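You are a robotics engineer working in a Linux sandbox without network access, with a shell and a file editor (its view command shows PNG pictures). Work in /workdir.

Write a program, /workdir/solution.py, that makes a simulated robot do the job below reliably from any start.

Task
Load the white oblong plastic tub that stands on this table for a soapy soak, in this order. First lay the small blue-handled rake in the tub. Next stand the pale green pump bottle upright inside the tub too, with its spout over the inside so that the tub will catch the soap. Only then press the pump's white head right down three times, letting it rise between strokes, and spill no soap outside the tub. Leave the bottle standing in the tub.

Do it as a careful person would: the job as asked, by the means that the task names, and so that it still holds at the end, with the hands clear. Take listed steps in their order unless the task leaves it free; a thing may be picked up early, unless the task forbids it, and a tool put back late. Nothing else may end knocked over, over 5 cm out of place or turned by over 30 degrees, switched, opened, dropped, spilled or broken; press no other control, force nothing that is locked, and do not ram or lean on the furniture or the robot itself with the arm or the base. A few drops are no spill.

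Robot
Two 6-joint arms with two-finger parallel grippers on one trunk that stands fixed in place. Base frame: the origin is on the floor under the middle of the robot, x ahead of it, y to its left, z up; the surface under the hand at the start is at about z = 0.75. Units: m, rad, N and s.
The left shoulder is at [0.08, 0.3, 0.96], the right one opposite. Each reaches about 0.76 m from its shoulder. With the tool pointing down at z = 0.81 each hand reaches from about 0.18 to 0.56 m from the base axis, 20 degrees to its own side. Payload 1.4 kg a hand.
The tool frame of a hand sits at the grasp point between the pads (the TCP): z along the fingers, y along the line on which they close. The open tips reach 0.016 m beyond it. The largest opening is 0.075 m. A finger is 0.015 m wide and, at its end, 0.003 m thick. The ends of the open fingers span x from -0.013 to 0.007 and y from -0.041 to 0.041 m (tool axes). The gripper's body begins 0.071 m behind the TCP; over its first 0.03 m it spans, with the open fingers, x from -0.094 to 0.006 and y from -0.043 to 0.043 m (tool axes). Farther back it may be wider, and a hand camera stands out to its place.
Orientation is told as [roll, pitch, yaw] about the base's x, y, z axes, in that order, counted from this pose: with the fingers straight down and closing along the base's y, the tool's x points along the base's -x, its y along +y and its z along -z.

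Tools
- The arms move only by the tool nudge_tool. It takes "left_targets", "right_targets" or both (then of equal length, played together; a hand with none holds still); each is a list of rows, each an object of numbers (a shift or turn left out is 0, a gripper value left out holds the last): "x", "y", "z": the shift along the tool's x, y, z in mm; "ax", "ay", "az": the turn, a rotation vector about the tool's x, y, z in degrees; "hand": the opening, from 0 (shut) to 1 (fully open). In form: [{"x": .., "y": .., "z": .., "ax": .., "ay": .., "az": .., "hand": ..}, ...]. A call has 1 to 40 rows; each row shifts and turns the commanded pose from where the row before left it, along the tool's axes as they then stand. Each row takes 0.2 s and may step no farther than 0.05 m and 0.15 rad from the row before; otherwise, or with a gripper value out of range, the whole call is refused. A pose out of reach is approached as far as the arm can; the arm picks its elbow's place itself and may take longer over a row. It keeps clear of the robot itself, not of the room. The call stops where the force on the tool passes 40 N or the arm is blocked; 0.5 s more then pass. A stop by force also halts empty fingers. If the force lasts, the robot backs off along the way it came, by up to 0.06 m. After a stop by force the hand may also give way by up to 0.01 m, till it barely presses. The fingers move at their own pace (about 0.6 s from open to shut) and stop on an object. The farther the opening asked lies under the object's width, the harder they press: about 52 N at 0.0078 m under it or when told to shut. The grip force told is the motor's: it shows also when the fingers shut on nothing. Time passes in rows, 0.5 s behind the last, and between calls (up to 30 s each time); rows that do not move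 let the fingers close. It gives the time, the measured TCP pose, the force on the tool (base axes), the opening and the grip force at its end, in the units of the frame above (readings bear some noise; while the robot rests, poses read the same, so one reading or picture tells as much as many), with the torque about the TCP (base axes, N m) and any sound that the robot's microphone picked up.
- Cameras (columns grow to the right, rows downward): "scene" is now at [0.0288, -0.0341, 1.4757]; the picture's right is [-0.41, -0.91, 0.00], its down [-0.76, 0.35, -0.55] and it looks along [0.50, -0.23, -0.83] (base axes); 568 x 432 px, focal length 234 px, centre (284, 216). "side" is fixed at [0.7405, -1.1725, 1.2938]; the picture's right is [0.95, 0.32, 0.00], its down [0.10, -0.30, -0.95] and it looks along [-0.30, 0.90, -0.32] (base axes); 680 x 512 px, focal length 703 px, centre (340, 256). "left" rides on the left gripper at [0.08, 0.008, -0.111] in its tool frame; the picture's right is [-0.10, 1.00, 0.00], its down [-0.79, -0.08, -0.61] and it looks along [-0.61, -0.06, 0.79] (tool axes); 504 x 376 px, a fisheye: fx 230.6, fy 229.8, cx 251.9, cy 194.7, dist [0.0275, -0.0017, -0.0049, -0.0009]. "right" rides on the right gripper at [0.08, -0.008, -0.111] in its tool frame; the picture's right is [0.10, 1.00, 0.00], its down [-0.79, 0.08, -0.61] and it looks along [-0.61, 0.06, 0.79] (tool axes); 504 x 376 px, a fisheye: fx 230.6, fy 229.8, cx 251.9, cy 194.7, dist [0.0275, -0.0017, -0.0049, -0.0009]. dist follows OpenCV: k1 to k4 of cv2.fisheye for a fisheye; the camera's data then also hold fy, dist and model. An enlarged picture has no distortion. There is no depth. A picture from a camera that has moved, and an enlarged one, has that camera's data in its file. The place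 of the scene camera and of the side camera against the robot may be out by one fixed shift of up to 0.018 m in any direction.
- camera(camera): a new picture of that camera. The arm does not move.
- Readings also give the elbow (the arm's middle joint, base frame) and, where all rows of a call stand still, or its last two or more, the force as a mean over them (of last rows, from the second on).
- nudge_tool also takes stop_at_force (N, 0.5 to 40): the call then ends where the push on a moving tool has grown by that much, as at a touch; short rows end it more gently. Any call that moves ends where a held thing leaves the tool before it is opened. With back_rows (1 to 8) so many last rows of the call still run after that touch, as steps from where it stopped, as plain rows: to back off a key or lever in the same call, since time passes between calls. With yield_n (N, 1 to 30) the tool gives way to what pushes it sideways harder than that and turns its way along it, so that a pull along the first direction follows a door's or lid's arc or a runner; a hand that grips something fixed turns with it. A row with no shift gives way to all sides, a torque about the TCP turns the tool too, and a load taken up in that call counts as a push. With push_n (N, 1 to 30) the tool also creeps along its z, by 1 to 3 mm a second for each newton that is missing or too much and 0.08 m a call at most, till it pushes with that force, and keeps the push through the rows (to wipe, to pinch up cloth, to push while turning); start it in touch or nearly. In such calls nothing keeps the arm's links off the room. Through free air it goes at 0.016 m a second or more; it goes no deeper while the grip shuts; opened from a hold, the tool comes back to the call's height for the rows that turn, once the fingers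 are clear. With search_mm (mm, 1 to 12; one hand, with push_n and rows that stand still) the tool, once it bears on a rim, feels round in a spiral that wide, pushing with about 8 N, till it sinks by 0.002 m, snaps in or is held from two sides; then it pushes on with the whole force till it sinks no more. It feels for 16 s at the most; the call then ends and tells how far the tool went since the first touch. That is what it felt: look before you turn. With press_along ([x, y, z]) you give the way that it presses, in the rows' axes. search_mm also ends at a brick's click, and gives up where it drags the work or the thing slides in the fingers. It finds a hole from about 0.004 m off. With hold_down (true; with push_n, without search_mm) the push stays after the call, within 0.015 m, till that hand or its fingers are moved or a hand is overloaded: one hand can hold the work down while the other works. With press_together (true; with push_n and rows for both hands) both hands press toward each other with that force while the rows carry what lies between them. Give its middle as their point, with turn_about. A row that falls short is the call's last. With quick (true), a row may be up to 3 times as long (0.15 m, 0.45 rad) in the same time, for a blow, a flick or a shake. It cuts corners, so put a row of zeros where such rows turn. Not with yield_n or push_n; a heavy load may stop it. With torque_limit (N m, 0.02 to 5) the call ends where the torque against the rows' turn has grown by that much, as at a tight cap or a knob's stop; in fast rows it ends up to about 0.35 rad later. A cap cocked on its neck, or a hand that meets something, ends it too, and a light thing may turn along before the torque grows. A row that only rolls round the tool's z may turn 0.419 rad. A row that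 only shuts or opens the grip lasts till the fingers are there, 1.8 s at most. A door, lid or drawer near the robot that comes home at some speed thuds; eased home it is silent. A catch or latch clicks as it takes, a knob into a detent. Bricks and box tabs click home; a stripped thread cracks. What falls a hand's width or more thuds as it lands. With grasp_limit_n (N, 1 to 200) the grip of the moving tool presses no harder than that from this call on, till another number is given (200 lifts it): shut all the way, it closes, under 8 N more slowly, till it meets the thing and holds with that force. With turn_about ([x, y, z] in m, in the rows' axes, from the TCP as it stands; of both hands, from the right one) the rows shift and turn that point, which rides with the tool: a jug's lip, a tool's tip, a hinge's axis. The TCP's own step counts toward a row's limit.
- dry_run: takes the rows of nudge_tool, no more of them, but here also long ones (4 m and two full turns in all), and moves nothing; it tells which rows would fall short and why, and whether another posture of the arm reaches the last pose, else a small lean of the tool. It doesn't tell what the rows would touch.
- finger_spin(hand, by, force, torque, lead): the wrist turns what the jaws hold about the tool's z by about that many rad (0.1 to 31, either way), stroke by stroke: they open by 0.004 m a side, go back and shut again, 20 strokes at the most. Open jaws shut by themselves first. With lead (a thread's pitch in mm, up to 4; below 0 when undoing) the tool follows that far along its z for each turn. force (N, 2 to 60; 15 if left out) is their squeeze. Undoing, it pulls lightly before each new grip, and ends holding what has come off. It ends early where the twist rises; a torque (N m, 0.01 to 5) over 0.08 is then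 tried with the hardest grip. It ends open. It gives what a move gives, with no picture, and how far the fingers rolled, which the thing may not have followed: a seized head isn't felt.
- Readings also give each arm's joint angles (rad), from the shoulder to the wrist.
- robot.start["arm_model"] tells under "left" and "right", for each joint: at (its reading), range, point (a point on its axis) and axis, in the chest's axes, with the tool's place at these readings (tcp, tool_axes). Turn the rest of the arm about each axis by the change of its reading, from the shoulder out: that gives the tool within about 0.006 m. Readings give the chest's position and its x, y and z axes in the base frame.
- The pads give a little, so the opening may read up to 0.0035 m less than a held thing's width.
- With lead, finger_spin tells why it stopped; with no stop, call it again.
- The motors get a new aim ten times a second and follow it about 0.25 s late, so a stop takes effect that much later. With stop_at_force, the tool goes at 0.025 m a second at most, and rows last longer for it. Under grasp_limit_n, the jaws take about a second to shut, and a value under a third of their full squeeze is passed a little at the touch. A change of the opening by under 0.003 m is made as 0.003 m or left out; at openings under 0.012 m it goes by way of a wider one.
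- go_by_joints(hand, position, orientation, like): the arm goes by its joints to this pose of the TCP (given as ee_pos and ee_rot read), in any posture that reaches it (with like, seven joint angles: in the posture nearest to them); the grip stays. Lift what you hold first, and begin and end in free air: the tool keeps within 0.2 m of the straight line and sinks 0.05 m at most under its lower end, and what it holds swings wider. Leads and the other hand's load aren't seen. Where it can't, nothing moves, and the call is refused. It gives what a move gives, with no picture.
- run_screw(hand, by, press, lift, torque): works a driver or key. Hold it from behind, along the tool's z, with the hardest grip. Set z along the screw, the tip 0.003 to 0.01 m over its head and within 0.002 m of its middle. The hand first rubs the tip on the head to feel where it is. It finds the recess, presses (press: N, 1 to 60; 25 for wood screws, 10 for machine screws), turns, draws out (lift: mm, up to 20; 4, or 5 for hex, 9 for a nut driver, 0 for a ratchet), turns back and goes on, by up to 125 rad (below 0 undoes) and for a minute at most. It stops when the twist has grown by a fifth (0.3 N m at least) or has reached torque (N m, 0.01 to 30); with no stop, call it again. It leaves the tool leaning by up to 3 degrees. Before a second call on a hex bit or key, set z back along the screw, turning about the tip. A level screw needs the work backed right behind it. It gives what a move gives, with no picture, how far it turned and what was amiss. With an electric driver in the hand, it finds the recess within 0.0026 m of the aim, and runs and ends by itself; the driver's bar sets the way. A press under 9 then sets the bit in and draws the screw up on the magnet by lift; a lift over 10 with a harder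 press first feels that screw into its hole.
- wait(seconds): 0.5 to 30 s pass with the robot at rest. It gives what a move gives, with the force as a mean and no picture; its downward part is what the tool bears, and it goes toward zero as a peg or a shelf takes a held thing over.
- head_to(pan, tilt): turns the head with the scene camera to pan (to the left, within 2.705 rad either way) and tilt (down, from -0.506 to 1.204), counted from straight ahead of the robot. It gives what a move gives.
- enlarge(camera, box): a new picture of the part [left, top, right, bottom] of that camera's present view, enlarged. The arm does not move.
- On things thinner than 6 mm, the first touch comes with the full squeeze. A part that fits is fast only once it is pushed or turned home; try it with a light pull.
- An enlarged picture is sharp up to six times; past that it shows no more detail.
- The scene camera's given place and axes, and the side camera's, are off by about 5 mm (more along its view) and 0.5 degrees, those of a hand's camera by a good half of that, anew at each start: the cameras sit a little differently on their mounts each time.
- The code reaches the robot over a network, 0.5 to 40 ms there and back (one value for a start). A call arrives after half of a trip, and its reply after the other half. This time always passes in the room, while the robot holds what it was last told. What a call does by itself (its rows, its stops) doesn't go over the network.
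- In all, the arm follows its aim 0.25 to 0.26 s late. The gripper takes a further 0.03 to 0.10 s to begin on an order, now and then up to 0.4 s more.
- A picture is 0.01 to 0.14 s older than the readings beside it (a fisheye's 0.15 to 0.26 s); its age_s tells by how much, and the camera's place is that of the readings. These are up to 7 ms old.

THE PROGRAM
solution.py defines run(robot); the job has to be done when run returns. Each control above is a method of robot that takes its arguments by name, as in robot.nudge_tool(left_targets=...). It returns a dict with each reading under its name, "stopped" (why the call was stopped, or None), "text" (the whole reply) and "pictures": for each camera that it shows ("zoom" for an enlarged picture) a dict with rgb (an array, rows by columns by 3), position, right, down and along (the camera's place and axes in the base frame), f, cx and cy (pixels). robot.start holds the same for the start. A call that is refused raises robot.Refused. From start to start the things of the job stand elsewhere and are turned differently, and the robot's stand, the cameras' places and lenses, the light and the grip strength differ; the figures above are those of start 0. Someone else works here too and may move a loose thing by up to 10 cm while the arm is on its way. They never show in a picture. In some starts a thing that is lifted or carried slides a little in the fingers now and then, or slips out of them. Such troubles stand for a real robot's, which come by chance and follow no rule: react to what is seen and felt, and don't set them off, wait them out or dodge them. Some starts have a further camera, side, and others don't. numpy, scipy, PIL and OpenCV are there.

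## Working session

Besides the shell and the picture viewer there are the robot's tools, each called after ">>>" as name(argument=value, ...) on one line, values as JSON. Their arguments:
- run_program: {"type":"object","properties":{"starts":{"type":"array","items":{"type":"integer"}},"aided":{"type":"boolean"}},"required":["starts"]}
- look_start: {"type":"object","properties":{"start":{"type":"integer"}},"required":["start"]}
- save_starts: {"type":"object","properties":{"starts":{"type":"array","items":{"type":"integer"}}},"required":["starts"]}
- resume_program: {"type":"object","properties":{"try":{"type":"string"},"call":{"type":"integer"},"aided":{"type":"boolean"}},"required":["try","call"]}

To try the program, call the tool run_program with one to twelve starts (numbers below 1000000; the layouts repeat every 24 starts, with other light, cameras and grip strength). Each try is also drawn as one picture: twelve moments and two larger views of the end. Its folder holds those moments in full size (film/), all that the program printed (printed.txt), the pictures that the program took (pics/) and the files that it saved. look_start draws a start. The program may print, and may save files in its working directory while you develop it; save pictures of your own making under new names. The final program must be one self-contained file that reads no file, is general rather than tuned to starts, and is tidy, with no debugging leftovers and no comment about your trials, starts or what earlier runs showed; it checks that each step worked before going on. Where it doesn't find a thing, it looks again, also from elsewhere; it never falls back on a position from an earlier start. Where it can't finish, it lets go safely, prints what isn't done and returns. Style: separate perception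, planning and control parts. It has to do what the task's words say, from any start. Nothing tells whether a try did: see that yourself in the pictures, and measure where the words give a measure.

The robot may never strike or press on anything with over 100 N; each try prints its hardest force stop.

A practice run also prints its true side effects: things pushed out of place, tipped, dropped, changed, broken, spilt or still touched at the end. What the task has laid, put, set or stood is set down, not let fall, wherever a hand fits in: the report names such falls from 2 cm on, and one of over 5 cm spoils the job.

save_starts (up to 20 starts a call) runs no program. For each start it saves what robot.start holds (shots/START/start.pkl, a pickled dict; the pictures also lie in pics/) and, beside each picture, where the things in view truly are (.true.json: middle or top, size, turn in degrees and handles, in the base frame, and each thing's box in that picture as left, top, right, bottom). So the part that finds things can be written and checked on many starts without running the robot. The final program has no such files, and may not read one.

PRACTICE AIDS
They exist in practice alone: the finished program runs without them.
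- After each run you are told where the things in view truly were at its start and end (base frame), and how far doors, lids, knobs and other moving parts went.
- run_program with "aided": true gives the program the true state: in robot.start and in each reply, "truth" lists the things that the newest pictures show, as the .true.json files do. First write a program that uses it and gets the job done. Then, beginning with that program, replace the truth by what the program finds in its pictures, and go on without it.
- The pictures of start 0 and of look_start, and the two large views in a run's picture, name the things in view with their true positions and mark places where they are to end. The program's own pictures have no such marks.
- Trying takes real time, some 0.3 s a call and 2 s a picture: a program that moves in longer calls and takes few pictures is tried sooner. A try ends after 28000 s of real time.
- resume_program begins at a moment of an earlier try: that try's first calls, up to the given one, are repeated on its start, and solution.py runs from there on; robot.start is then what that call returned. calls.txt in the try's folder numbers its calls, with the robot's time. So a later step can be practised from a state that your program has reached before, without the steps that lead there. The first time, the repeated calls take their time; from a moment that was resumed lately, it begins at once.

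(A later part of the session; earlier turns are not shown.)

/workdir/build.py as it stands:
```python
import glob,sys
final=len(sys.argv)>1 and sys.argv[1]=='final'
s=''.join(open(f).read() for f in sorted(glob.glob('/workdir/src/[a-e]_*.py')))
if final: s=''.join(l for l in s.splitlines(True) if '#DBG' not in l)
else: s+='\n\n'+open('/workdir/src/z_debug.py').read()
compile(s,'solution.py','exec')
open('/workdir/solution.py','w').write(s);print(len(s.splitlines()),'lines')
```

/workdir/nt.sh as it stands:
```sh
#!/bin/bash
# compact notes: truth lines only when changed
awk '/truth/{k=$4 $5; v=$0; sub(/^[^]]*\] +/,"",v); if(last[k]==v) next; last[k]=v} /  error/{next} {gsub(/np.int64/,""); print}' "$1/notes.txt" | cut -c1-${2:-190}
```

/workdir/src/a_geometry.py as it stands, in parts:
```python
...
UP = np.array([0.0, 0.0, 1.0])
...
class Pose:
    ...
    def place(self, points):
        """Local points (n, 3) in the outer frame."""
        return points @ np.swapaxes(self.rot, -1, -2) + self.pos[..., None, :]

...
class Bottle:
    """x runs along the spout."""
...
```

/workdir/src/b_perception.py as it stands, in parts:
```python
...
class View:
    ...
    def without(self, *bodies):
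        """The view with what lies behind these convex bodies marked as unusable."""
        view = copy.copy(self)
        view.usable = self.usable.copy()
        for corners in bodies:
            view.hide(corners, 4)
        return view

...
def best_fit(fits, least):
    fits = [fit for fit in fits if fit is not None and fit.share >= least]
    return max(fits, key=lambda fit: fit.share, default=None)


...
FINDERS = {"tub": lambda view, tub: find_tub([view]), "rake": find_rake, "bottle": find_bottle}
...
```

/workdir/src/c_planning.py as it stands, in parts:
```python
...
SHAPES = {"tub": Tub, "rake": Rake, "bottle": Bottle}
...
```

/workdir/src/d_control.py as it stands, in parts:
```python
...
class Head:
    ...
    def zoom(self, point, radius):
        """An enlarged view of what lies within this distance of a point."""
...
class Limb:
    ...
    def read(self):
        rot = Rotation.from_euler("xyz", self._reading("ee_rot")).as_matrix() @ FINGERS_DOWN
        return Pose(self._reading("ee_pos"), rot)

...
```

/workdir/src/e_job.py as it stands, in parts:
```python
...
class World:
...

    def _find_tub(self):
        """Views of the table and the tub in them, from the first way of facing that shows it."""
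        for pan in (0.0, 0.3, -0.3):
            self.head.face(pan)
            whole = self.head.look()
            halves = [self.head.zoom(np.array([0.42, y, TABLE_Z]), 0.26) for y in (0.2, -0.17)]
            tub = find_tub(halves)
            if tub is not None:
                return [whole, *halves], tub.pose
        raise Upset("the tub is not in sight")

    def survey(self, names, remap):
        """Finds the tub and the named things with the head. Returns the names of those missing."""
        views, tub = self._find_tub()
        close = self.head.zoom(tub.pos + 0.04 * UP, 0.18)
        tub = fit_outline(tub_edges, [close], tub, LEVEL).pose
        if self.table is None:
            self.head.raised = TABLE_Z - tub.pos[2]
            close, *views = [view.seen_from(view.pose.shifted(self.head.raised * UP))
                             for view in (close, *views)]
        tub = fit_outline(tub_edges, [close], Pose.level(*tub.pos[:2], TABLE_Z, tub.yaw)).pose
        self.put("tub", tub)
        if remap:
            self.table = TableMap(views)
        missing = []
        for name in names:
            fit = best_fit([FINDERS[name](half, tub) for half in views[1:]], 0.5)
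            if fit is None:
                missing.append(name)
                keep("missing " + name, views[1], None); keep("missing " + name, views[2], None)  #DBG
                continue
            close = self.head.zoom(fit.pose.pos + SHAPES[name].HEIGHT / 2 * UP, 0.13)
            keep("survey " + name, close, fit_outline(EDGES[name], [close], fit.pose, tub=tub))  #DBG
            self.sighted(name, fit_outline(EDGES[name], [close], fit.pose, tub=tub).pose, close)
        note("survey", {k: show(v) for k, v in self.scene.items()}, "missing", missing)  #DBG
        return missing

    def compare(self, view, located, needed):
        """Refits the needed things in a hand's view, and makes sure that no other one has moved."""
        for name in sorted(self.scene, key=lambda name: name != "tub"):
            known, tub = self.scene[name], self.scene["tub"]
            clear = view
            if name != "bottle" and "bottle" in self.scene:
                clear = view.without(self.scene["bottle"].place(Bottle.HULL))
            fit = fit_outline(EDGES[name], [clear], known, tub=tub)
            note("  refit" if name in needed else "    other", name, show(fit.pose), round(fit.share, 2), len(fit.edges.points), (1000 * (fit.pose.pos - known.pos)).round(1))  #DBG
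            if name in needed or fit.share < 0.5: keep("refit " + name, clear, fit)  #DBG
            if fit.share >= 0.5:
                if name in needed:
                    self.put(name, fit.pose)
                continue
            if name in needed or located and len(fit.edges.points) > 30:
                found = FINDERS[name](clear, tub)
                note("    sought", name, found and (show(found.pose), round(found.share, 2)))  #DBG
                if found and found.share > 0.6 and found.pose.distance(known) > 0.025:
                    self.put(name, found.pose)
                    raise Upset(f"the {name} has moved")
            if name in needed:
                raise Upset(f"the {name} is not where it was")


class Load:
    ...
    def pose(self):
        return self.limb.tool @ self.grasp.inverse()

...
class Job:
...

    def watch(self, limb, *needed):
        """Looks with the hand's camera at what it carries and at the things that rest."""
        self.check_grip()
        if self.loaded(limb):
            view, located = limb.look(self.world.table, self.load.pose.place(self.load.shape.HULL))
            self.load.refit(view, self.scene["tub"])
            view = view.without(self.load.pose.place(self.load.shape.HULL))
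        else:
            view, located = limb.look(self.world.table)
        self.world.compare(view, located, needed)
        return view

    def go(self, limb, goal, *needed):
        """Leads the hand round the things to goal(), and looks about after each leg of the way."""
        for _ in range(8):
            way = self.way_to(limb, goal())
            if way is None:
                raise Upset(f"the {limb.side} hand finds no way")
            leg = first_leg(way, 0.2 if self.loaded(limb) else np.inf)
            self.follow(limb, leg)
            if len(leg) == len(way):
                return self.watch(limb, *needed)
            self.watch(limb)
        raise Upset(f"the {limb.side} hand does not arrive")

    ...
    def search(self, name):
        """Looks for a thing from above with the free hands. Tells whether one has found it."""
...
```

>>> run_program(starts=[0,3,9,10], aided=true)

```text
start 0: the program crashed; ended at 36 s after 28 calls; force stops 0; side effects: hair rake is still touched; picture: runs/008_start0/film.png
truly, at the start (base frame, m): brush-cleaning rake middle [0.431, 0.147, 0.757], turned 34.0 degrees; soaking tub top [0.48, -0.223, 0.753], turned -36.0 degrees; refill pump bottle middle [0.492, -0.005, 0.813], turned -69.0 degrees; refill bottle's pump middle [0.482, -0.009, 0.909], slid to -0.0 (shut 0.0, open 0.013); soaking tub middle [0.48, -0.223, 0.787], turned -36.0 degrees; sponge middle [0.65, 0.35, 0.766]; top left table drawer middle [0.506, 0.386, 0.619], slid to 0.0 (shut 0.0, open 0.344); old toothbrush middle [0.66, 0.115, 0.758], turned -10.0 degrees; top right table drawer middle [0.506, -0.494, 0.619], slid to 0.0 (shut 0.0, open 0.344); lilac hairbrush middle [0.706, 0.26, 0.764], turned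 3.0 degrees; centre table drawer middle [0.506, -0.055, 0.618], slid to 0.0 (shut 0.0, open 0.344); hair dryer plug middle [0.678, 0.575, 0.791], turned -90.0 degrees; plastic cup middle [0.805, 0.35, 0.8], turned -90.0 degrees; mint hairbrush middle [0.776, -0.398, 0.764], turned 6.0 degrees; flat hair tangle middle [0.817, -0.395, 0.782]
truly, at the end (base frame, m): brush-cleaning rake middle [0.429, 0.145, 0.792], turned 34.0 degrees; refill pump bottle middle [0.492, -0.005, 0.813], turned -69.0 degrees; refill bottle's pump middle [0.482, -0.009, 0.909], slid to -0.0 (shut 0.0, open 0.013); old toothbrush middle [0.66, 0.115, 0.758], turned -10.0 degrees; centre table drawer middle [0.506, -0.055, 0.618], slid to 0.0 (shut 0.0, open 0.344); sponge middle [0.65, 0.35, 0.766]; top left table drawer middle [0.506, 0.386, 0.619], slid to 0.0 (shut 0.0, open 0.344); lilac hairbrush middle [0.706, 0.26, 0.764], turned 3.0 degrees; soaking tub middle [0.48, -0.223, 0.787], turned -36.0 degrees; hair dryer plug middle [0.678, 0.575, 0.791], turned -90.0 degrees; middle left table drawer middle [0.506, 0.386, 0.448], slid to 0.0 (shut 0.0, open 0.344)
truly, parts that move: refill bottle's pump slides from 0 (shut) to 13 (open) mm: -0 at the start, -0 to -0 on the way, -0 at the end; top left table drawer slides from 0 (shut) to 344 (open) mm: 0 at the start, 0 to 0 on the way, 0 at the end; top right table drawer slides from 0 (shut) to 344 (open) mm: 0 at the start, 0 to 0 on the way, 0 at the end; centre table drawer slides from 0 (shut) to 344 (open) mm: 0 at the start, 0 to 0 on the way, 0 at the end; middle left table drawer slides from 0 (shut) to 344 (open) mm: 0 at the start, 0 to 0 on the way, 0 at the end
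Traceback (most recent call last):
  File "solution.py", line 1787, in run
    job.work()
    ~~~~~~~~^^
  File "solution.py", line 1762, in work
    self.move("rake")
    ~~~~~~~~~^^^^^^^^
  File "solution.py", line 1715, in move
    self.deliver(transfer)
    ~~~~~~~~~~~~^^^^^^^^^^
  File "solution.py", line 1695, in deliver
    self.go(limb, lambda: over_place(lift) @ load.grasp, *["tub"] * into_tub)
                                                          ~~~~~~~~^~~~~~~~~~
TypeError: can't multiply sequence by non-int of type 'numpy.bool'

start 3: the program crashed; ended at 32 s after 26 calls; force stops 0; side effects: hair rake is still touched; picture: runs/008_start3/film.png
truly, at the start (base frame, m): brush-cleaning rake middle [0.399, 0.31, 0.757], turned 151.0 degrees; soaking tub top [0.437, -0.144, 0.753], turned -22.0 degrees; refill pump bottle middle [0.451, 0.112, 0.813], turned -172.0 degrees; refill bottle's pump middle [0.45, 0.123, 0.909], slid to -0.0 (shut 0.0, open 0.013); soaking tub middle [0.437, -0.144, 0.787], turned -22.0 degrees; old toothbrush middle [0.61, 0.215, 0.758], turned -10.0 degrees; sponge middle [0.6, 0.45, 0.766]; top right table drawer middle [0.456, -0.394, 0.619], slid to 0.0 (shut 0.0, open 0.344); lilac hairbrush middle [0.656, 0.36, 0.764], turned 3.0 degrees; top left table drawer middle [0.456, 0.486, 0.619], slid to 0.0 (shut 0.0, open 0.344); mint hairbrush middle [0.726, -0.298, 0.764], turned 6.0 degrees; centre table drawer middle [0.456, 0.045, 0.618], slid to 0.0 (shut 0.0, open 0.344); flat hair tangle middle [0.767, -0.295, 0.782]; pink hairbrush middle [0.729, -0.418, 0.764], turned -5.0 degrees; plastic cup middle [0.755, 0.45, 0.8], turned -90.0 degrees; long hair tangle middle [0.774, -0.417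, 0.782]
truly, at the end (base frame, m): brush-cleaning rake middle [0.395, 0.311, 0.795], turned 151.0 degrees; soaking tub top [0.437, -0.144, 0.753], turned -22.0 degrees; refill pump bottle middle [0.451, 0.112, 0.813], turned -172.0 degrees; refill bottle's pump middle [0.45, 0.123, 0.909], slid to -0.0 (shut 0.0, open 0.013); old toothbrush middle [0.61, 0.215, 0.758], turned -10.0 degrees; sponge middle [0.6, 0.45, 0.766]; lilac hairbrush middle [0.656, 0.36, 0.764], turned 3.0 degrees; top left table drawer middle [0.456, 0.486, 0.619], slid to 0.0 (shut 0.0, open 0.344); centre table drawer middle [0.456, 0.045, 0.618], slid to 0.0 (shut 0.0, open 0.344); plastic cup middle [0.755, 0.45, 0.8], turned -90.0 degrees; middle left table drawer middle [0.456, 0.486, 0.448], slid to 0.0 (shut 0.0, open 0.344); top right table drawer middle [0.456, -0.394, 0.619], slid to 0.0 (shut 0.0, open 0.344); soaking tub middle [0.437, -0.144, 0.787], turned -22.0 degrees
truly, parts that move: refill bottle's pump slides from 0 (shut) to 13 (open) mm: -0 at the start, -0 to -0 on the way, -0 at the end; top right table drawer slides from 0 (shut) to 344 (open) mm: 0 at the start, 0 to 0 on the way, 0 at the end; top left table drawer slides from 0 (shut) to 344 (open) mm: 0 at the start, 0 to 0 on the way, 0 at the end; centre table drawer slides from 0 (shut) to 344 (open) mm: 0 at the start, 0 to 0 on the way, 0 at the end; middle left table drawer slides from 0 (shut) to 344 (open) mm: 0 at the start, 0 to 0 on the way, 0 at the end
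Traceback (most recent call last):
  File "solution.py", line 1787, in run
    job.work()
    ~~~~~~~~^^
  File "solution.py", line 1762, in work
    self.move("rake")
    ~~~~~~~~~^^^^^^^^
  File "solution.py", line 1715, in move
    self.deliver(transfer)
    ~~~~~~~~~~~~^^^^^^^^^^
  File "solution.py", line 1695, in deliver
    self.go(limb, lambda: over_place(lift) @ load.grasp, *["tub"] * into_tub)
                                                          ~~~~~~~~^~~~~~~~~~
TypeError: can't multiply sequence by non-int of type 'numpy.bool'

start 9: the program crashed; ended at 36 s after 26 calls; force stops 0; side effects: hair rake is still touched; picture: runs/008_start9/film.png
truly, at the start (base frame, m): brush-cleaning rake middle [0.313, 0.159, 0.757], turned -100.0 degrees; soaking tub top [0.406, -0.22, 0.753], turned -80.0 degrees; refill pump bottle middle [0.414, 0.067, 0.813], turned 53.0 degrees; refill bottle's pump middle [0.423, 0.06, 0.909], slid to -0.0 (shut 0.0, open 0.013); soaking tub middle [0.406, -0.22, 0.787], turned -80.0 degrees; sponge middle [0.55, 0.4, 0.766]; old toothbrush middle [0.56, 0.165, 0.758], turned -10.0 degrees; lilac hairbrush middle [0.606, 0.31, 0.764], turned 3.0 degrees; top left table drawer middle [0.406, 0.436, 0.619], slid to 0.0 (shut 0.0, open 0.344); top right table drawer middle [0.406, -0.444, 0.619], slid to 0.0 (shut 0.0, open 0.344); mint hairbrush middle [0.676, -0.348, 0.764], turned 6.0 degrees; plastic cup middle [0.705, 0.4, 0.8], turned -90.0 degrees; flat hair tangle middle [0.717, -0.345, 0.782]; pink hairbrush middle [0.679, -0.468, 0.764], turned -5.0 degrees; round hair tangle middle [0.756, -0.338, 0.782]; hair dryer plug middle [0.578, 0.625, 0.791], turned -90.0 degrees
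truly, at the end (base frame, m): brush-cleaning rake middle [0.313, 0.157, 0.793], turned -100.0 degrees; soaking tub top [0.406, -0.22, 0.753], turned -80.0 degrees; refill pump bottle middle [0.414, 0.067, 0.813], turned 53.0 degrees; refill bottle's pump middle [0.423, 0.06, 0.909], slid to -0.0 (shut 0.0, open 0.013); old toothbrush middle [0.56, 0.165, 0.758], turned -10.0 degrees; centre table drawer middle [0.406, -0.005, 0.618], slid to 0.0 (shut 0.0, open 0.344); sponge middle [0.55, 0.4, 0.766]; top left table drawer middle [0.406, 0.436, 0.619], slid to 0.0 (shut 0.0, open 0.344); lilac hairbrush middle [0.606, 0.31, 0.764], turned 3.0 degrees; hair dryer plug middle [0.578, 0.625, 0.791], turned -90.0 degrees; soaking tub middle [0.406, -0.22, 0.787], turned -80.0 degrees; spray bottle trigger middle [0.703, 0.645, 0.975], turned to -0.0 degrees (shut 0.0, open 20.0); plastic cup middle [0.705, 0.4, 0.8], turned -90.0 degrees
truly, parts that move: refill bottle's pump slides from 0 (shut) to 13 (open) mm: -0 at the start, -0 to -0 on the way, -0 at the end; top left table drawer slides from 0 (shut) to 344 (open) mm: 0 at the start, 0 to 0 on the way, 0 at the end; top right table drawer slides from 0 (shut) to 344 (open) mm: 0 at the start, 0 to 0 on the way, 0 at the end; spray bottle trigger turns from 0 (shut) to 20 (open) degrees: -0 at the start, -0 to -0 on the way, -0 at the end; centre table drawer slides from 0 (shut) to 344 (open) mm: 0 at the start, 0 to 0 on the way, 0 at the end; middle left table drawer slides from 0 (shut) to 344 (open) mm: 0 at the start, 0 to 0 on the way, 0 at the end
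Traceback (most recent call last):
  File "solution.py", line 1787, in run
    job.work()
    ~~~~~~~~^^
  File "solution.py", line 1762, in work
    self.move("rake")
    ~~~~~~~~~^^^^^^^^
  File "solution.py", line 1715, in move
    self.deliver(transfer)
    ~~~~~~~~~~~~^^^^^^^^^^
  File "solution.py", line 1695, in deliver
    self.go(limb, lambda: over_place(lift) @ load.grasp, *["tub"] * into_tub)
                                                          ~~~~~~~~^~~~~~~~~~
TypeError: can't multiply sequence by non-int of type 'numpy.bool'

start 10: the program crashed; ended at 32 s after 26 calls; force stops 0; side effects: hair rake is still touched; picture: runs/008_start10/film.png
truly, at the start (base frame, m): brush-cleaning rake middle [0.431, 0.257, 0.757], turned 150.0 degrees; soaking tub top [0.439, -0.18, 0.753], turned 132.0 degrees; refill pump bottle middle [0.459, 0.034, 0.813], turned 56.0 degrees; refill bottle's pump middle [0.468, 0.028, 0.909], slid to -0.0 (shut 0.0, open 0.013); soaking tub middle [0.439, -0.18, 0.787], turned 132.0 degrees; sponge middle [0.6, 0.4, 0.766]; old toothbrush middle [0.61, 0.165, 0.758], turned -10.0 degrees; lilac hairbrush middle [0.656, 0.31, 0.764], turned 3.0 degrees; top right table drawer middle [0.456, -0.444, 0.619], slid to 0.0 (shut 0.0, open 0.344); top left table drawer middle [0.456, 0.436, 0.619], slid to 0.0 (shut 0.0, open 0.344); mint hairbrush middle [0.726, -0.348, 0.764], turned 6.0 degrees; plastic cup middle [0.755, 0.4, 0.8], turned -90.0 degrees; flat hair tangle middle [0.767, -0.345, 0.782]; pink hairbrush middle [0.729, -0.468, 0.764], turned -5.0 degrees; centre table drawer middle [0.456, -0.005, 0.618], slid to 0.0 (shut 0.0, open 0.344); hair dryer plug middle [0.628, 0.625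, 0.791], turned -90.0 degrees
truly, at the end (base frame, m): brush-cleaning rake middle [0.428, 0.255, 0.794], turned 149.0 degrees; soaking tub top [0.439, -0.18, 0.753], turned 132.0 degrees; refill pump bottle middle [0.459, 0.034, 0.813], turned 56.0 degrees; refill bottle's pump middle [0.468, 0.028, 0.909], slid to -0.0 (shut 0.0, open 0.013); old toothbrush middle [0.61, 0.165, 0.758], turned -10.0 degrees; sponge middle [0.6, 0.4, 0.766]; lilac hairbrush middle [0.656, 0.31, 0.764], turned 3.0 degrees; top left table drawer middle [0.456, 0.436, 0.619], slid to 0.0 (shut 0.0, open 0.344); centre table drawer middle [0.456, -0.005, 0.618], slid to 0.0 (shut 0.0, open 0.344); plastic cup middle [0.755, 0.4, 0.8], turned -90.0 degrees; top right table drawer middle [0.456, -0.444, 0.619], slid to 0.0 (shut 0.0, open 0.344); middle left table drawer middle [0.456, 0.436, 0.448], slid to 0.0 (shut 0.0, open 0.344); soaking tub middle [0.439, -0.18, 0.787], turned 132.0 degrees
truly, parts that move: refill bottle's pump slides from 0 (shut) to 13 (open) mm: -0 at the start, -0 to -0 on the way, -0 at the end; top right table drawer slides from 0 (shut) to 344 (open) mm: 0 at the start, 0 to 0 on the way, 0 at the end; top left table drawer slides from 0 (shut) to 344 (open) mm: 0 at the start, 0 to 0 on the way, 0 at the end; centre table drawer slides from 0 (shut) to 344 (open) mm: 0 at the start, 0 to 0 on the way, 0 at the end; middle left table drawer slides from 0 (shut) to 344 (open) mm: 0 at the start, 0 to 0 on the way, 0 at the end
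Traceback (most recent call last):
  File "solution.py", line 1787, in run
    job.work()
    ~~~~~~~~^^
  File "solution.py", line 1762, in work
    self.move("rake")
    ~~~~~~~~~^^^^^^^^
  File "solution.py", line 1715, in move
    self.deliver(transfer)
    ~~~~~~~~~~~~^^^^^^^^^^
  File "solution.py", line 1695, in deliver
    self.go(limb, lambda: over_place(lift) @ load.grasp, *["tub"] * into_tub)
                                                          ~~~~~~~~^~~~~~~~~~
TypeError: can't multiply sequence by non-int of type 'numpy.bool'
```

```bash
cd /workdir && python - <<'E'
def sub(f,a,b):
    s=open(f).read(); assert s.count(a)==1,(f,a,s.count(a)); open(f,'w').write(s.replace(a,b))
J='src/e_job.py'
sub(J,'''*["tub"] * into_tub)''','''"tub" if into_tub else None)''')
s=open(J).read()
s=s.replace('def watch(self, limb, *needed):','def watch(self, limb, needed=None):').replace('def go(self, limb, goal, *needed):','def go(self, limb, goal, needed):').replace('self.watch(limb, *needed)','self.watch(limb, needed)').replace('name in needed','name == needed').replace('Refits the needed things in','Refits the needed thing in')
open(J,'w').write(s)
E
python build.py; ./nt.sh runs/008_start0
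```

```text
1817 lines
[8 11.6]       truth g rake [0.431, 0.147, 0.757] 34.0 0 [0.75, 0.764]
[8 11.6]       truth bottle [0.492, -0.005, 0.813] -69.0 0 [0.75, 0.877]
[8 11.6]       truth ng tub [0.48, -0.223, 0.787] -36.0 0 [0.75, 0.825]
[12 11.6]     way bottle (0.4897,-0.0189,0.7500 y21.1 t0.0) [0.136, 1.096]
[13 11.6]     way rake (0.4100,0.1209,0.7500 y-146.4 t0.0) [0.006, 0.183]
[13 11.6] survey {'tub': '(0.4764,-0.2370,0.7500 y143.6 t0.0)', 'bottle': '(0.4897,-0.0189,0.7500 y-158.9 t0.0)', 'rake': '(0.4100,0.1209,0.7500 y33.6 t0.0)'} missing []
[13 11.6] plan rake 1.8882366378345032 1 4 (-0.0055,0.0000,0.0189 y180.0 t160.0)
[16 22.4] look right True ((243), 293) tool (0.3483,0.0359,0.9159 y-145.9 t160.6)
[16 22.4]     other tub (0.4782,-0.2386,0.7500 y143.7 t0.0) 0.86 51 [ 1.9 -1.6  0. ]
[16 22.4]     other bottle (0.4904,-0.0190,0.7500 y-158.5 t0.0) 1.0 106 [ 0.6 -0.1  0. ]
[16 22.4]     other rake (0.4105,0.1216,0.7500 y34.1 t0.0) 0.99 80 [0.5 0.7 0. ]
[18 24.7] look right True ((250), 308) tool (0.4075,0.1163,0.8560 y-146.1 t159.3)
[18 24.7]     other tub (0.4764,-0.2370,0.7500 y143.6 t0.0) 0.0 0 [0. 0. 0.]
[18 24.7]     other bottle (0.4901,-0.0193,0.7500 y-157.8 t0.0) 0.96 93 [ 0.3 -0.4  0. ]
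[18 24.7]   refit rake (0.4103,0.1212,0.7500 y34.1 t0.0) 0.96 85 [0.3 0.3 0. ]
[18 24.7]     way rake (0.4103,0.1212,0.7500 y34.1 t0.0) [0.056, 0.007]
[21 27.6] look right True ((185), 223) tool (0.4061,0.1152,0.7981 y-146.0 t160.7)
[21 27.6]     other tub (0.4764,-0.2370,0.7500 y143.6 t0.0) 0.0 0 [0. 0. 0.]
[21 27.6]     other bottle (0.4913,-0.0193,0.7500 y-159.2 t0.0) 0.97 73 [ 1.6 -0.4  0. ]
[21 27.6]   refit rake (0.4101,0.1213,0.7500 y34.4 t0.0) 0.94 79 [-0.2  0.1  0. ]
[25 33.0] at grasp (0.0015,-0.0005,0.0023 y-0.1 t0.1)
[28 35.6]       truth g rake [0.429, 0.145, 0.792] 34.0 1 [0.783, 0.8]
[28 35.6] look right True ((222), 259) tool (0.4045,0.1136,0.8013 y-145.7 t160.9)
[28 35.6]   held ('(0.4101,0.1212,0.7811 y34.5 t0.8)', np.float64(0.97), 30, array([ 3.1,  1.4, -3.7,  0.1, -0.4,  0.3])) gap 0.017
[28 35.6]     other tub (0.4764,-0.2370,0.7500 y143.6 t0.0) 0.0 0 [0. 0. 0.]
[28 35.6]     other bottle (0.4911,-0.0193,0.7500 y-158.7 t0.0) 0.99 74 [ 1.3 -0.4  0. ]
[28 35.6] place (0.4957,-0.2513,0.7540 y-24.4 t0.0) 0.1
```

>>> run_program(starts=[0], aided=true)

```text
start 0: the program ran to its end; ended at 165 s after 132 calls; force stops 0; side effects: none; picture: runs/009_start0/film.png
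truly, at the start (base frame, m): brush-cleaning rake middle [0.431, 0.147, 0.757], turned 34.0 degrees; soaking tub top [0.48, -0.223, 0.753], turned -36.0 degrees; refill pump bottle middle [0.492, -0.005, 0.813], turned -69.0 degrees; refill bottle's pump middle [0.482, -0.009, 0.909], slid to -0.0 (shut 0.0, open 0.013); soaking tub middle [0.48, -0.223, 0.787], turned -36.0 degrees; sponge middle [0.65, 0.35, 0.766]; top left table drawer middle [0.506, 0.386, 0.619], slid to 0.0 (shut 0.0, open 0.344); old toothbrush middle [0.66, 0.115, 0.758], turned -10.0 degrees; top right table drawer middle [0.506, -0.494, 0.619], slid to 0.0 (shut 0.0, open 0.344); lilac hairbrush middle [0.706, 0.26, 0.764], turned 3.0 degrees; centre table drawer middle [0.506, -0.055, 0.618], slid to 0.0 (shut 0.0, open 0.344); hair dryer plug middle [0.678, 0.575, 0.791], turned -90.0 degrees; plastic cup middle [0.805, 0.35, 0.8], turned -90.0 degrees; mint hairbrush middle [0.776, -0.398, 0.764], turned 6.0 degrees; flat hair tangle middle [0.817, -0.395, 0.782]
truly, at the end (base frame, m): brush-cleaning rake middle [0.517, -0.245, 0.761], turned -24.0 degrees; refill pump bottle middle [0.43, -0.17, 0.817], turned 18.0 degrees; refill bottle's pump middle [0.433, -0.181, 0.913], slid to -0.0 (shut 0.0, open 0.013); soaking tub middle [0.48, -0.223, 0.787], turned -36.0 degrees; top right table drawer middle [0.506, -0.494, 0.619], slid to 0.0 (shut 0.0, open 0.344); hair dryer plug middle [0.678, 0.575, 0.791], turned -90.0 degrees; top left table drawer middle [0.506, 0.386, 0.619], slid to 0.0 (shut 0.0, open 0.344)
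truly, parts that move: refill bottle's pump slides from 0 (shut) to 13 (open) mm: -0 at the start, -0 to 13 on the way, -0 at the end; top left table drawer slides from 0 (shut) to 344 (open) mm: 0 at the start, 0 to 0 on the way, 0 at the end; top right table drawer slides from 0 (shut) to 344 (open) mm: 0 at the start, 0 to 0 on the way, 0 at the end; centre table drawer slides from 0 (shut) to 344 (open) mm: 0 at the start, 0 to 0 on the way, 0 at the end; middle left table drawer slides from 0 (shut) to 344 (open) mm: 0 at the start, 0 to 0 on the way, 0 at the end; middle right table drawer slides from 0 (shut) to 344 (open) mm: 0 at the start, 0 to 0 on the way, 0 at the end
Done: rake and bottle are in the tub, and the pump was pressed three times.
```

```bash
cd /workdir && cat > nt.sh <<'E'
#!/bin/bash
# compact notes: truth lines only when changed; $3 = extra regex to drop
awk -v drop="${3:-    other}" '/truth/{k=$4 $5; v=$0; sub(/^[^]]*\] +/,"",v); if(last[k]==v) next; last[k]=v} /  error/{next} $0~drop{next} {gsub(/np.int64|np.float64|array/,""); gsub(/  +/," "); print}' "$1/notes.txt" | cut -c1-${2:-190}
E
./nt.sh runs/009_start0 | sed -n '20,140p'
```

```text
[28 37.5] look right True ((211), 253) tool (0.3169,0.0150,0.9567 y-145.8 t160.4)
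[28 37.5] held ('(0.3228,0.0237,0.9338 y33.5 t0.5)', (1.0), 32, ([ 0.5, 0.4, -1.1, 0. , -0.3, 0.4])) gap 0.017
[30 41.0] truth g rake [0.446, -0.104, 0.974] 2.0 1 [0.966, 0.982]
[30 41.0] look right True ((196), 231) tool (0.4160,-0.1220,0.9869 y-177.6 t160.4)
[30 41.0] held ('(0.4259,-0.1181,0.9636 y2.3 t1.0)', (1.0), 32, ([ 0.4, -0.6, -0.5, 0. , -0.2, 0.4])) gap 0.0168
[32 43.8] truth g rake [0.478, -0.246, 0.966] -24.0 1 [0.958, 0.975]
[32 43.8] look right True ((215), 229) tool (0.4500,-0.2507,0.9799 y156.1 t160.8)
[32 43.8] held ('(0.4598,-0.2519,0.9571 y-24.1 t0.9)', (1.0), 31, ([-0.6, -0.7, 0.5, -0. , 0.8, -0.1])) gap 0.0168
[34 46.4] truth g rake [0.516, -0.242, 0.87] -24.0 1 [0.862, 0.877]
[34 46.4] look right True ((196), 219) tool (0.4874,-0.2478,0.8827 y155.9 t160.0)
[34 46.4] held ('(0.4975,-0.2490,0.8601 y-24.1 t1.1)', (1.0), 31, ([ 0. , 0.2, 0.2, -0. , -0.2, 0.1])) gap 0.0168
[34 46.4] refit tub (0.4773,-0.2375,0.7500 y143.5 t0.0) 0.9 88 [ 0.9 -0.5 0. ]
[38 50.2] truth g rake [0.518, -0.245, 0.817] -24.0 0 [0.81, 0.824]
[38 50.2] look right True ((144), 156) tool (0.4897,-0.2497,0.8301 y155.8 t159.9)
[38 50.2] held ('(0.4996,-0.2511,0.8075 y-24.3 t0.6)', (1.0), 31, ([-0.2, -0.1, -0. , 0. , 0.2, 0. ])) gap 0.0168
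[39 51.9] sink [ -2.3 -0.5 -41.3] 7.9 [0. 0.9 1.2]
[40 53.5] sink [ -1.5 -0.2 -23.8] 7.1 [-0.4 -0.8 2.1]
[41 54.6] sink [ 0.1 -0.7 -14.7] 6.4 [ 0.9 -0.1 0.7]
[42 55.7] sink [ -0.7 -0.6 -10.1] 6.8 [0.7 0.1 0.9]
[43 56.8] sink [ 0.4 -0.4 -4.3] 6.0 [-1.1 -0.4 1.2]
[44 57.9] sink [-0.5 -0.1 -0.1] 6.8 [0. 0. 2.7]
[45 59.0] sink [-1.5 -0. 3. ] 8.7 [-0.7 0.9 2.7]
[46 60.1] sink [-1.6 0.1 3.4] 13.3 [0.2 0.3 5.7]
[46 60.1] down (0.4985,-0.2517,0.7507 y-24.4 t0.8) for (0.4966,-0.2518,0.7540 y-24.5 t0.0) [0.2 0.3 5.7]
[49 63.8] truth g rake [0.517, -0.245, 0.761] -24.0 0 [0.754, 0.768]
[49 63.8] look right True ((183), 195) tool (0.4867,-0.2504,0.8529 y156.2 t161.3)
[49 63.8] refit rake (0.4954,-0.2509,0.7540 y-24.4 t0.0) 1.0 85 [-3.1 0.8 0. ]
[56 69.2] way bottle (0.4896,-0.0188,0.7500 y-159.1 t0.0) [1.091, 0.141]
[57 69.2] way rake (0.4947,-0.2511,0.7540 y-24.6 t0.0) [0.067, 0.002]
[57 69.2] survey {'tub': '(0.4764,-0.2370,0.7500 y143.6 t0.0)', 'bottle': '(0.4896,-0.0188,0.7500 y-159.1 t0.0)', 'rake': '(0.4947,-0.2511,0.7540 y-24.6 t0.0)'} missing []
[57 69.2] plan bottle 1.7926452294257458 1 27 (0.0043,-0.0008,0.1267 y-10.0 t152.0)
[60 77.0] look right True ((205), 250) tool (0.4306,-0.0964,0.9814 y-172.9 t153.4)
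[62 79.0] look right True ((271), 316) tool (0.4438,-0.0263,0.9482 y-168.7 t152.3)
[62 79.0] refit bottle (0.4895,-0.0185,0.7500 y-158.6 t0.0) 0.94 108 [-0.1 0.3 0. ]
[62 79.0] way bottle (0.4895,-0.0185,0.7500 y-158.6 t0.0) [0.988, 0.168]
[65 81.9] look right True ((240), 276) tool (0.4702,-0.0206,0.9131 y-169.0 t151.3)
[65 81.9] refit bottle (0.4897,-0.0184,0.7500 y-158.8 t0.0) 0.96 104 [0.2 0.1 0. ]
[67 85.2] at grasp (0.0010,-0.0001,0.0012 y-0.1 t0.2)
[70 88.6] truth bottle [0.488, -0.005, 0.847] -69.0 1 [0.783, 0.911]
[70 88.6] look right True ((211), 230) tool (0.4837,-0.0217,0.9080 y-168.5 t153.5)
[70 88.6] held ('(0.4845,-0.0198,0.7811 y-159.3 t1.5)', (0.94), 94, ([-0.8, -1.8, -1.2, 0.2, 0. , -0.6])) gap 0.0312
[70 88.6] place (0.4264,-0.1835,0.7540 y-72.4 t0.0) 0.1
[72 92.2] truth bottle [0.431, -0.109, 0.942] -24.0 1 [0.877, 1.006]
[72 92.2] look right True ((66), 74) tool (0.4307,-0.1279,1.0079 y-124.1 t153.4)
[72 92.2] held ('(0.4275,-0.1221,0.8772 y-114.2 t1.4)', (0.99), 96, ([-2.2, -1.4, -3.8, -0.5, 0.5, 0.2])) gap 0.0312
[74 95.1] truth bottle [0.429, -0.172, 0.919] 17.0 0 [0.855, 0.983]
[74 95.1] look right True ((34), 41) tool (0.4298,-0.1926,0.9861 y-82.2 t152.5)
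[74 95.1] held ('(0.4253,-0.1869,0.8557 y-73.1 t0.6)', (1.0), 95, ([-1. , 0.9, 0.3, 0.4, 0.5, -0.5])) gap 0.0312
[74 95.1] refit tub (0.4767,-0.2385,0.7500 y144.0 t0.0) 1.0 55 [ 0.3 -1.4 0. ]
[77 97.9] truth bottle [0.429, -0.173, 0.864] 17.0 0 [0.8, 0.927]
[77 97.9] look right True ((43), 54) tool (0.4302,-0.1900,0.9311 y-82.0 t153.1)
[77 97.9] held ('(0.4254,-0.1864,0.8005 y-72.6 t0.5)', (0.99), 95, ([ 0.6, -0.4, -0.1, -0.2, 0.2, 0.2])) gap 0.0312
[78 99.8] sink [ 0.8 0.9 -28.9] 2.4 [ 0.6 0.1 -2.7]
[79 101.2] sink [ -1.3 -0.1 -17.4] 4.1 [ 0.4 -0.3 -1.7]
[80 102.3] sink [ -0.4 -0.6 -10.3] 3.7 [ 1.2 -0.5 -2.4]
[81 103.4] sink [ 0.4 -0.3 -6.2] 4.6 [-0.7 -0.2 -1.4]
[82 104.5] sink [ 0.1 -0.1 -0.6] 4.0 [-0.1 0. -1.8]
[83 105.6] sink [-0. -0. -0.2] 8.6 [ 1.4 -0.2 0.6]
[84 106.7] sink [0.3 0.1 0.1] 13.3 [ 2.5 -0.8 3.8]
[84 106.7] down (0.4267,-0.1848,0.7539 y-72.5 t0.4) for (0.4263,-0.1854,0.7540 y-72.0 t0.0) [ 2.5 -0.8 3.8]
[87 110.6] truth bottle [0.43, -0.171, 0.817] 18.0 0 [0.754, 0.881]
[87 110.6] look right True ((46), 52) tool (0.4336,-0.2232,0.9474 y-81.5 t153.0)
[87 110.6] refit bottle (0.4263,-0.1858,0.7540 y-72.4 t0.0) 0.81 73 [-0.4 -1. 0. ]
[94 117.2] way bottle (0.4275,-0.1850,0.7540 y-74.3 t0.0) [0.598, 0.49]
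[95 117.2] way rake (0.5181,-0.2619,0.7540 y154.7 t0.0) [0.013, 0.004]
[95 117.2] survey {'tub': '(0.4765,-0.2371,0.7500 y143.6 t0.0)', 'rake': '(0.5181,-0.2619,0.7540 y154.7 t0.0)', 'bottle': '(0.4275,-0.1850,0.7540 y-74.3 t0.0)'} missing []
[98 123.6] look right True ((279), 311) tool (0.4255,-0.2862,0.9800 y-178.4 t168.6)
[100 125.8] look right True ((272), 293) tool (0.4290,-0.1824,0.9748 y-163.1 t168.7)
[100 125.8] refit bottle (0.4272,-0.1841,0.7540 y-72.9 t0.0) 0.96 85 [-0.3 0.9 0. ]
[103 128.3] look right True ((291), 302) tool (0.4298,-0.1831,0.9511 y-162.5 t169.4)
[103 128.3] refit bottle (0.4272,-0.1841,0.7540 y-73.0 t0.0) 0.96 89 [0. 0. 0.]
[103 128.3] way bottle (0.4272,-0.1841,0.7540 y-73.0 t0.0) [0.651, 0.428]
[103 128.3] risen 0.48397058
[104 132.0] press 14.0 [ -3.5 -1.2 -14.9] [ 2.4 0.7 14.9]
[105 133.3] press 19.0 [ -3.8 -1.3 -15.8] [ 0.3 -0.2 18.5]
[106 133.3] truth bottle [0.43, -0.17, 0.817] 18.0 0 [0.754, 0.881]
[106 133.3] truth pump 0.013
[110 137.7] truth bottle [0.43, -0.171, 0.817] 18.0 0 [0.754, 0.881]
[110 137.7] look right True ((286), 305) tool (0.4311,-0.1824,0.9532 y-162.3 t169.5)
[110 137.7] refit bottle (0.4271,-0.1841,0.7540 y-72.8 t0.0) 0.97 89 [-0.2 0. 0. ]
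[110 137.7] way bottle (0.4271,-0.1841,0.7540 y-72.8 t0.0) [0.647, 0.464]
[110 137.7] risen 0.4301445
[111 141.6] press 14.0 [ -1.8 -0.5 -15.1] [ 0.8 -0.1 14.9]
[112 142.9] press 19.0 [ -2. -0.8 -15.8] [-1. -0.7 17.5]
[113 142.9] truth bottle [0.43, -0.17, 0.817] 18.0 0 [0.754, 0.881]
[118 148.2] look right True ((291), 306) tool (0.4305,-0.1830,0.9514 y-162.5 t169.6)
[118 148.2] refit bottle (0.4272,-0.1841,0.7540 y-72.8 t0.0) 0.97 89 [ 0.1 -0. 0. ]
[118 148.2] way bottle (0.4272,-0.1841,0.7540 y-72.8 t0.0) [0.639, 0.418]
[118 148.2] risen 0.46441463
[119 152.3] press 14.0 [ -2.3 -1.5 -15.4] [-3.7 -1.4 12.2]
[120 153.6] press 19.0 [ -2.4 -1.2 -16.2] [-2. -1.6 18.3]
[131 162.7] way bottle (0.4273,-0.1848,0.7540 y-74.8 t0.0) [0.605, 0.419]
[132 162.7] way rake (0.5192,-0.2623,0.7540 y155.0 t0.0) [0.008, 0.004]
[132 162.7] survey {'tub': '(0.4765,-0.2370,0.7500 y143.5 t0.0)', 'rake': '(0.5192,-0.2623,0.7540 y155.0 t0.0)', 'bottle': '(0.4273,-0.1848,0.7540 y-74.8 t0.0)'} missing []
```

```bash
cd /workdir && python - <<'E'
def sub(f,a,b):
    s=open(f).read(); assert s.count(a)==1,(f,a,s.count(a)); open(f,'w').write(s.replace(a,b))
J='src/e_job.py'
sub(J,'''            fit = best_fit([FINDERS[name](half, tub) for half in views[1:]], 0.5)
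''','''            fit = best_fit([FINDERS[name](self._clear(half, name), tub) for half in views[1:]], 0.5)
''')
sub(J,'''            close = self.head.zoom(fit.pose.pos + SHAPES[name].HEIGHT / 2 * UP, 0.13)
''','''            close = self._clear(self.head.zoom(fit.pose.pos + SHAPES[name].HEIGHT / 2 * UP, 0.13), name)
''')
sub(J,'''            clear = view
            if name != "bottle" and "bottle" in self.scene:
                clear = view.without(self.scene["bottle"].place(Bottle.HULL))
''','''            clear = self._clear(view, name)
''')
sub(J,'''    def _find_tub(self):''','''    def _clear(self, view, name):
        """The view without the bottle, which may hide a part of the named thing."""
        if name == "bottle" or "bottle" not in self.scene:
            return view
        return view.without(self.scene["bottle"].place(Bottle.HULL))

    def _find_tub(self):''')
E
python build.py
cat > an.py <<'E'
import sys,glob,re,pickle,os,numpy as np
for d in sorted(sum([glob.glob(f'runs/{a}*') for a in sys.argv[1:]],[]),key=lambda d:(d[:8],int(d.split('start')[1]))):
    N=open(d+'/notes.txt').read().replace('np.float64','').replace('np.int64','').split('\n')
    t=lambda l:l[:l.index(']')+1]
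    plans=[l.split()[3][0]+'LR'[int(l.split()[5])]+str(round(180-float(l.split(' t')[-1][:-1]))) for l in N if '] plan' in l]
    loc=[l for l in N if '] look' in l]; bad=[t(l) for l in loc if 'False' in l]
    ref={}
    for l in N:
        m=re.search(r'refit (\w+) \(.*?\) ([\d.]+) (\d+)',l)
        if m: ref[m[1][0]]=min(ref.get(m[1][0],9),float(m[2]))
    held=[(float(m[1]),[float(x) for x in m[2].split(',')]) for l in N for m in [re.search(r"held \('.*?', \(([\d.]+)\), \d+, array\(\[(.*?)\]",l)] if m]
    ways=[(m[1][0],float(m[2]),float(m[3])) for l in N for m in [re.search(r'way (\w+) .*\[([\d.]+), ([\d.]+)\]',l)] if m]
    pr=[[float(x) for x in re.search(r'press \S+ \[(.*?)\]',l)[1].split()] for l in N if '] press' in l]
    print(d[5:],' '.join(plans),'| unloc',len(bad),'/',len(loc),'| minshare',ref,'held',min([h[0] for h in held],default=None),'maxshift',max([round(np.linalg.norm(h[1][:3])) for h in held],default=None),
      '| press',len(pr),(np.round(np.mean(pr,0)).tolist() if pr else ''),'pump',[l.split()[-1] for l in N if 'truth pump' in l],'| sought',sum('sought' in l for l in N),'resync',sum('resync' in l for l in N),'t',t(N[-2]))
    for l in N:
        if any(k in l for k in('UPSET','STOPPED','SOUND','held None','search')) or ('missing' in l and 'missing []' not in l): print('     ',re.sub(r'survey \{.*\}','',l)[:150].replace('\n',' '))
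E
python an.py 009
```

```text
1821 lines
009_start0 rR20 bR28 | unloc 0 / 23 | minshare {'r': 0.95, 't': 0.9, 'b': 0.81} held 0.94 maxshift 7 | press 6 [-3.0, -1.0, -16.0] pump ['0.013', '0.013', '0.013'] | sought 0 resync 0 t [132 162.7]
```

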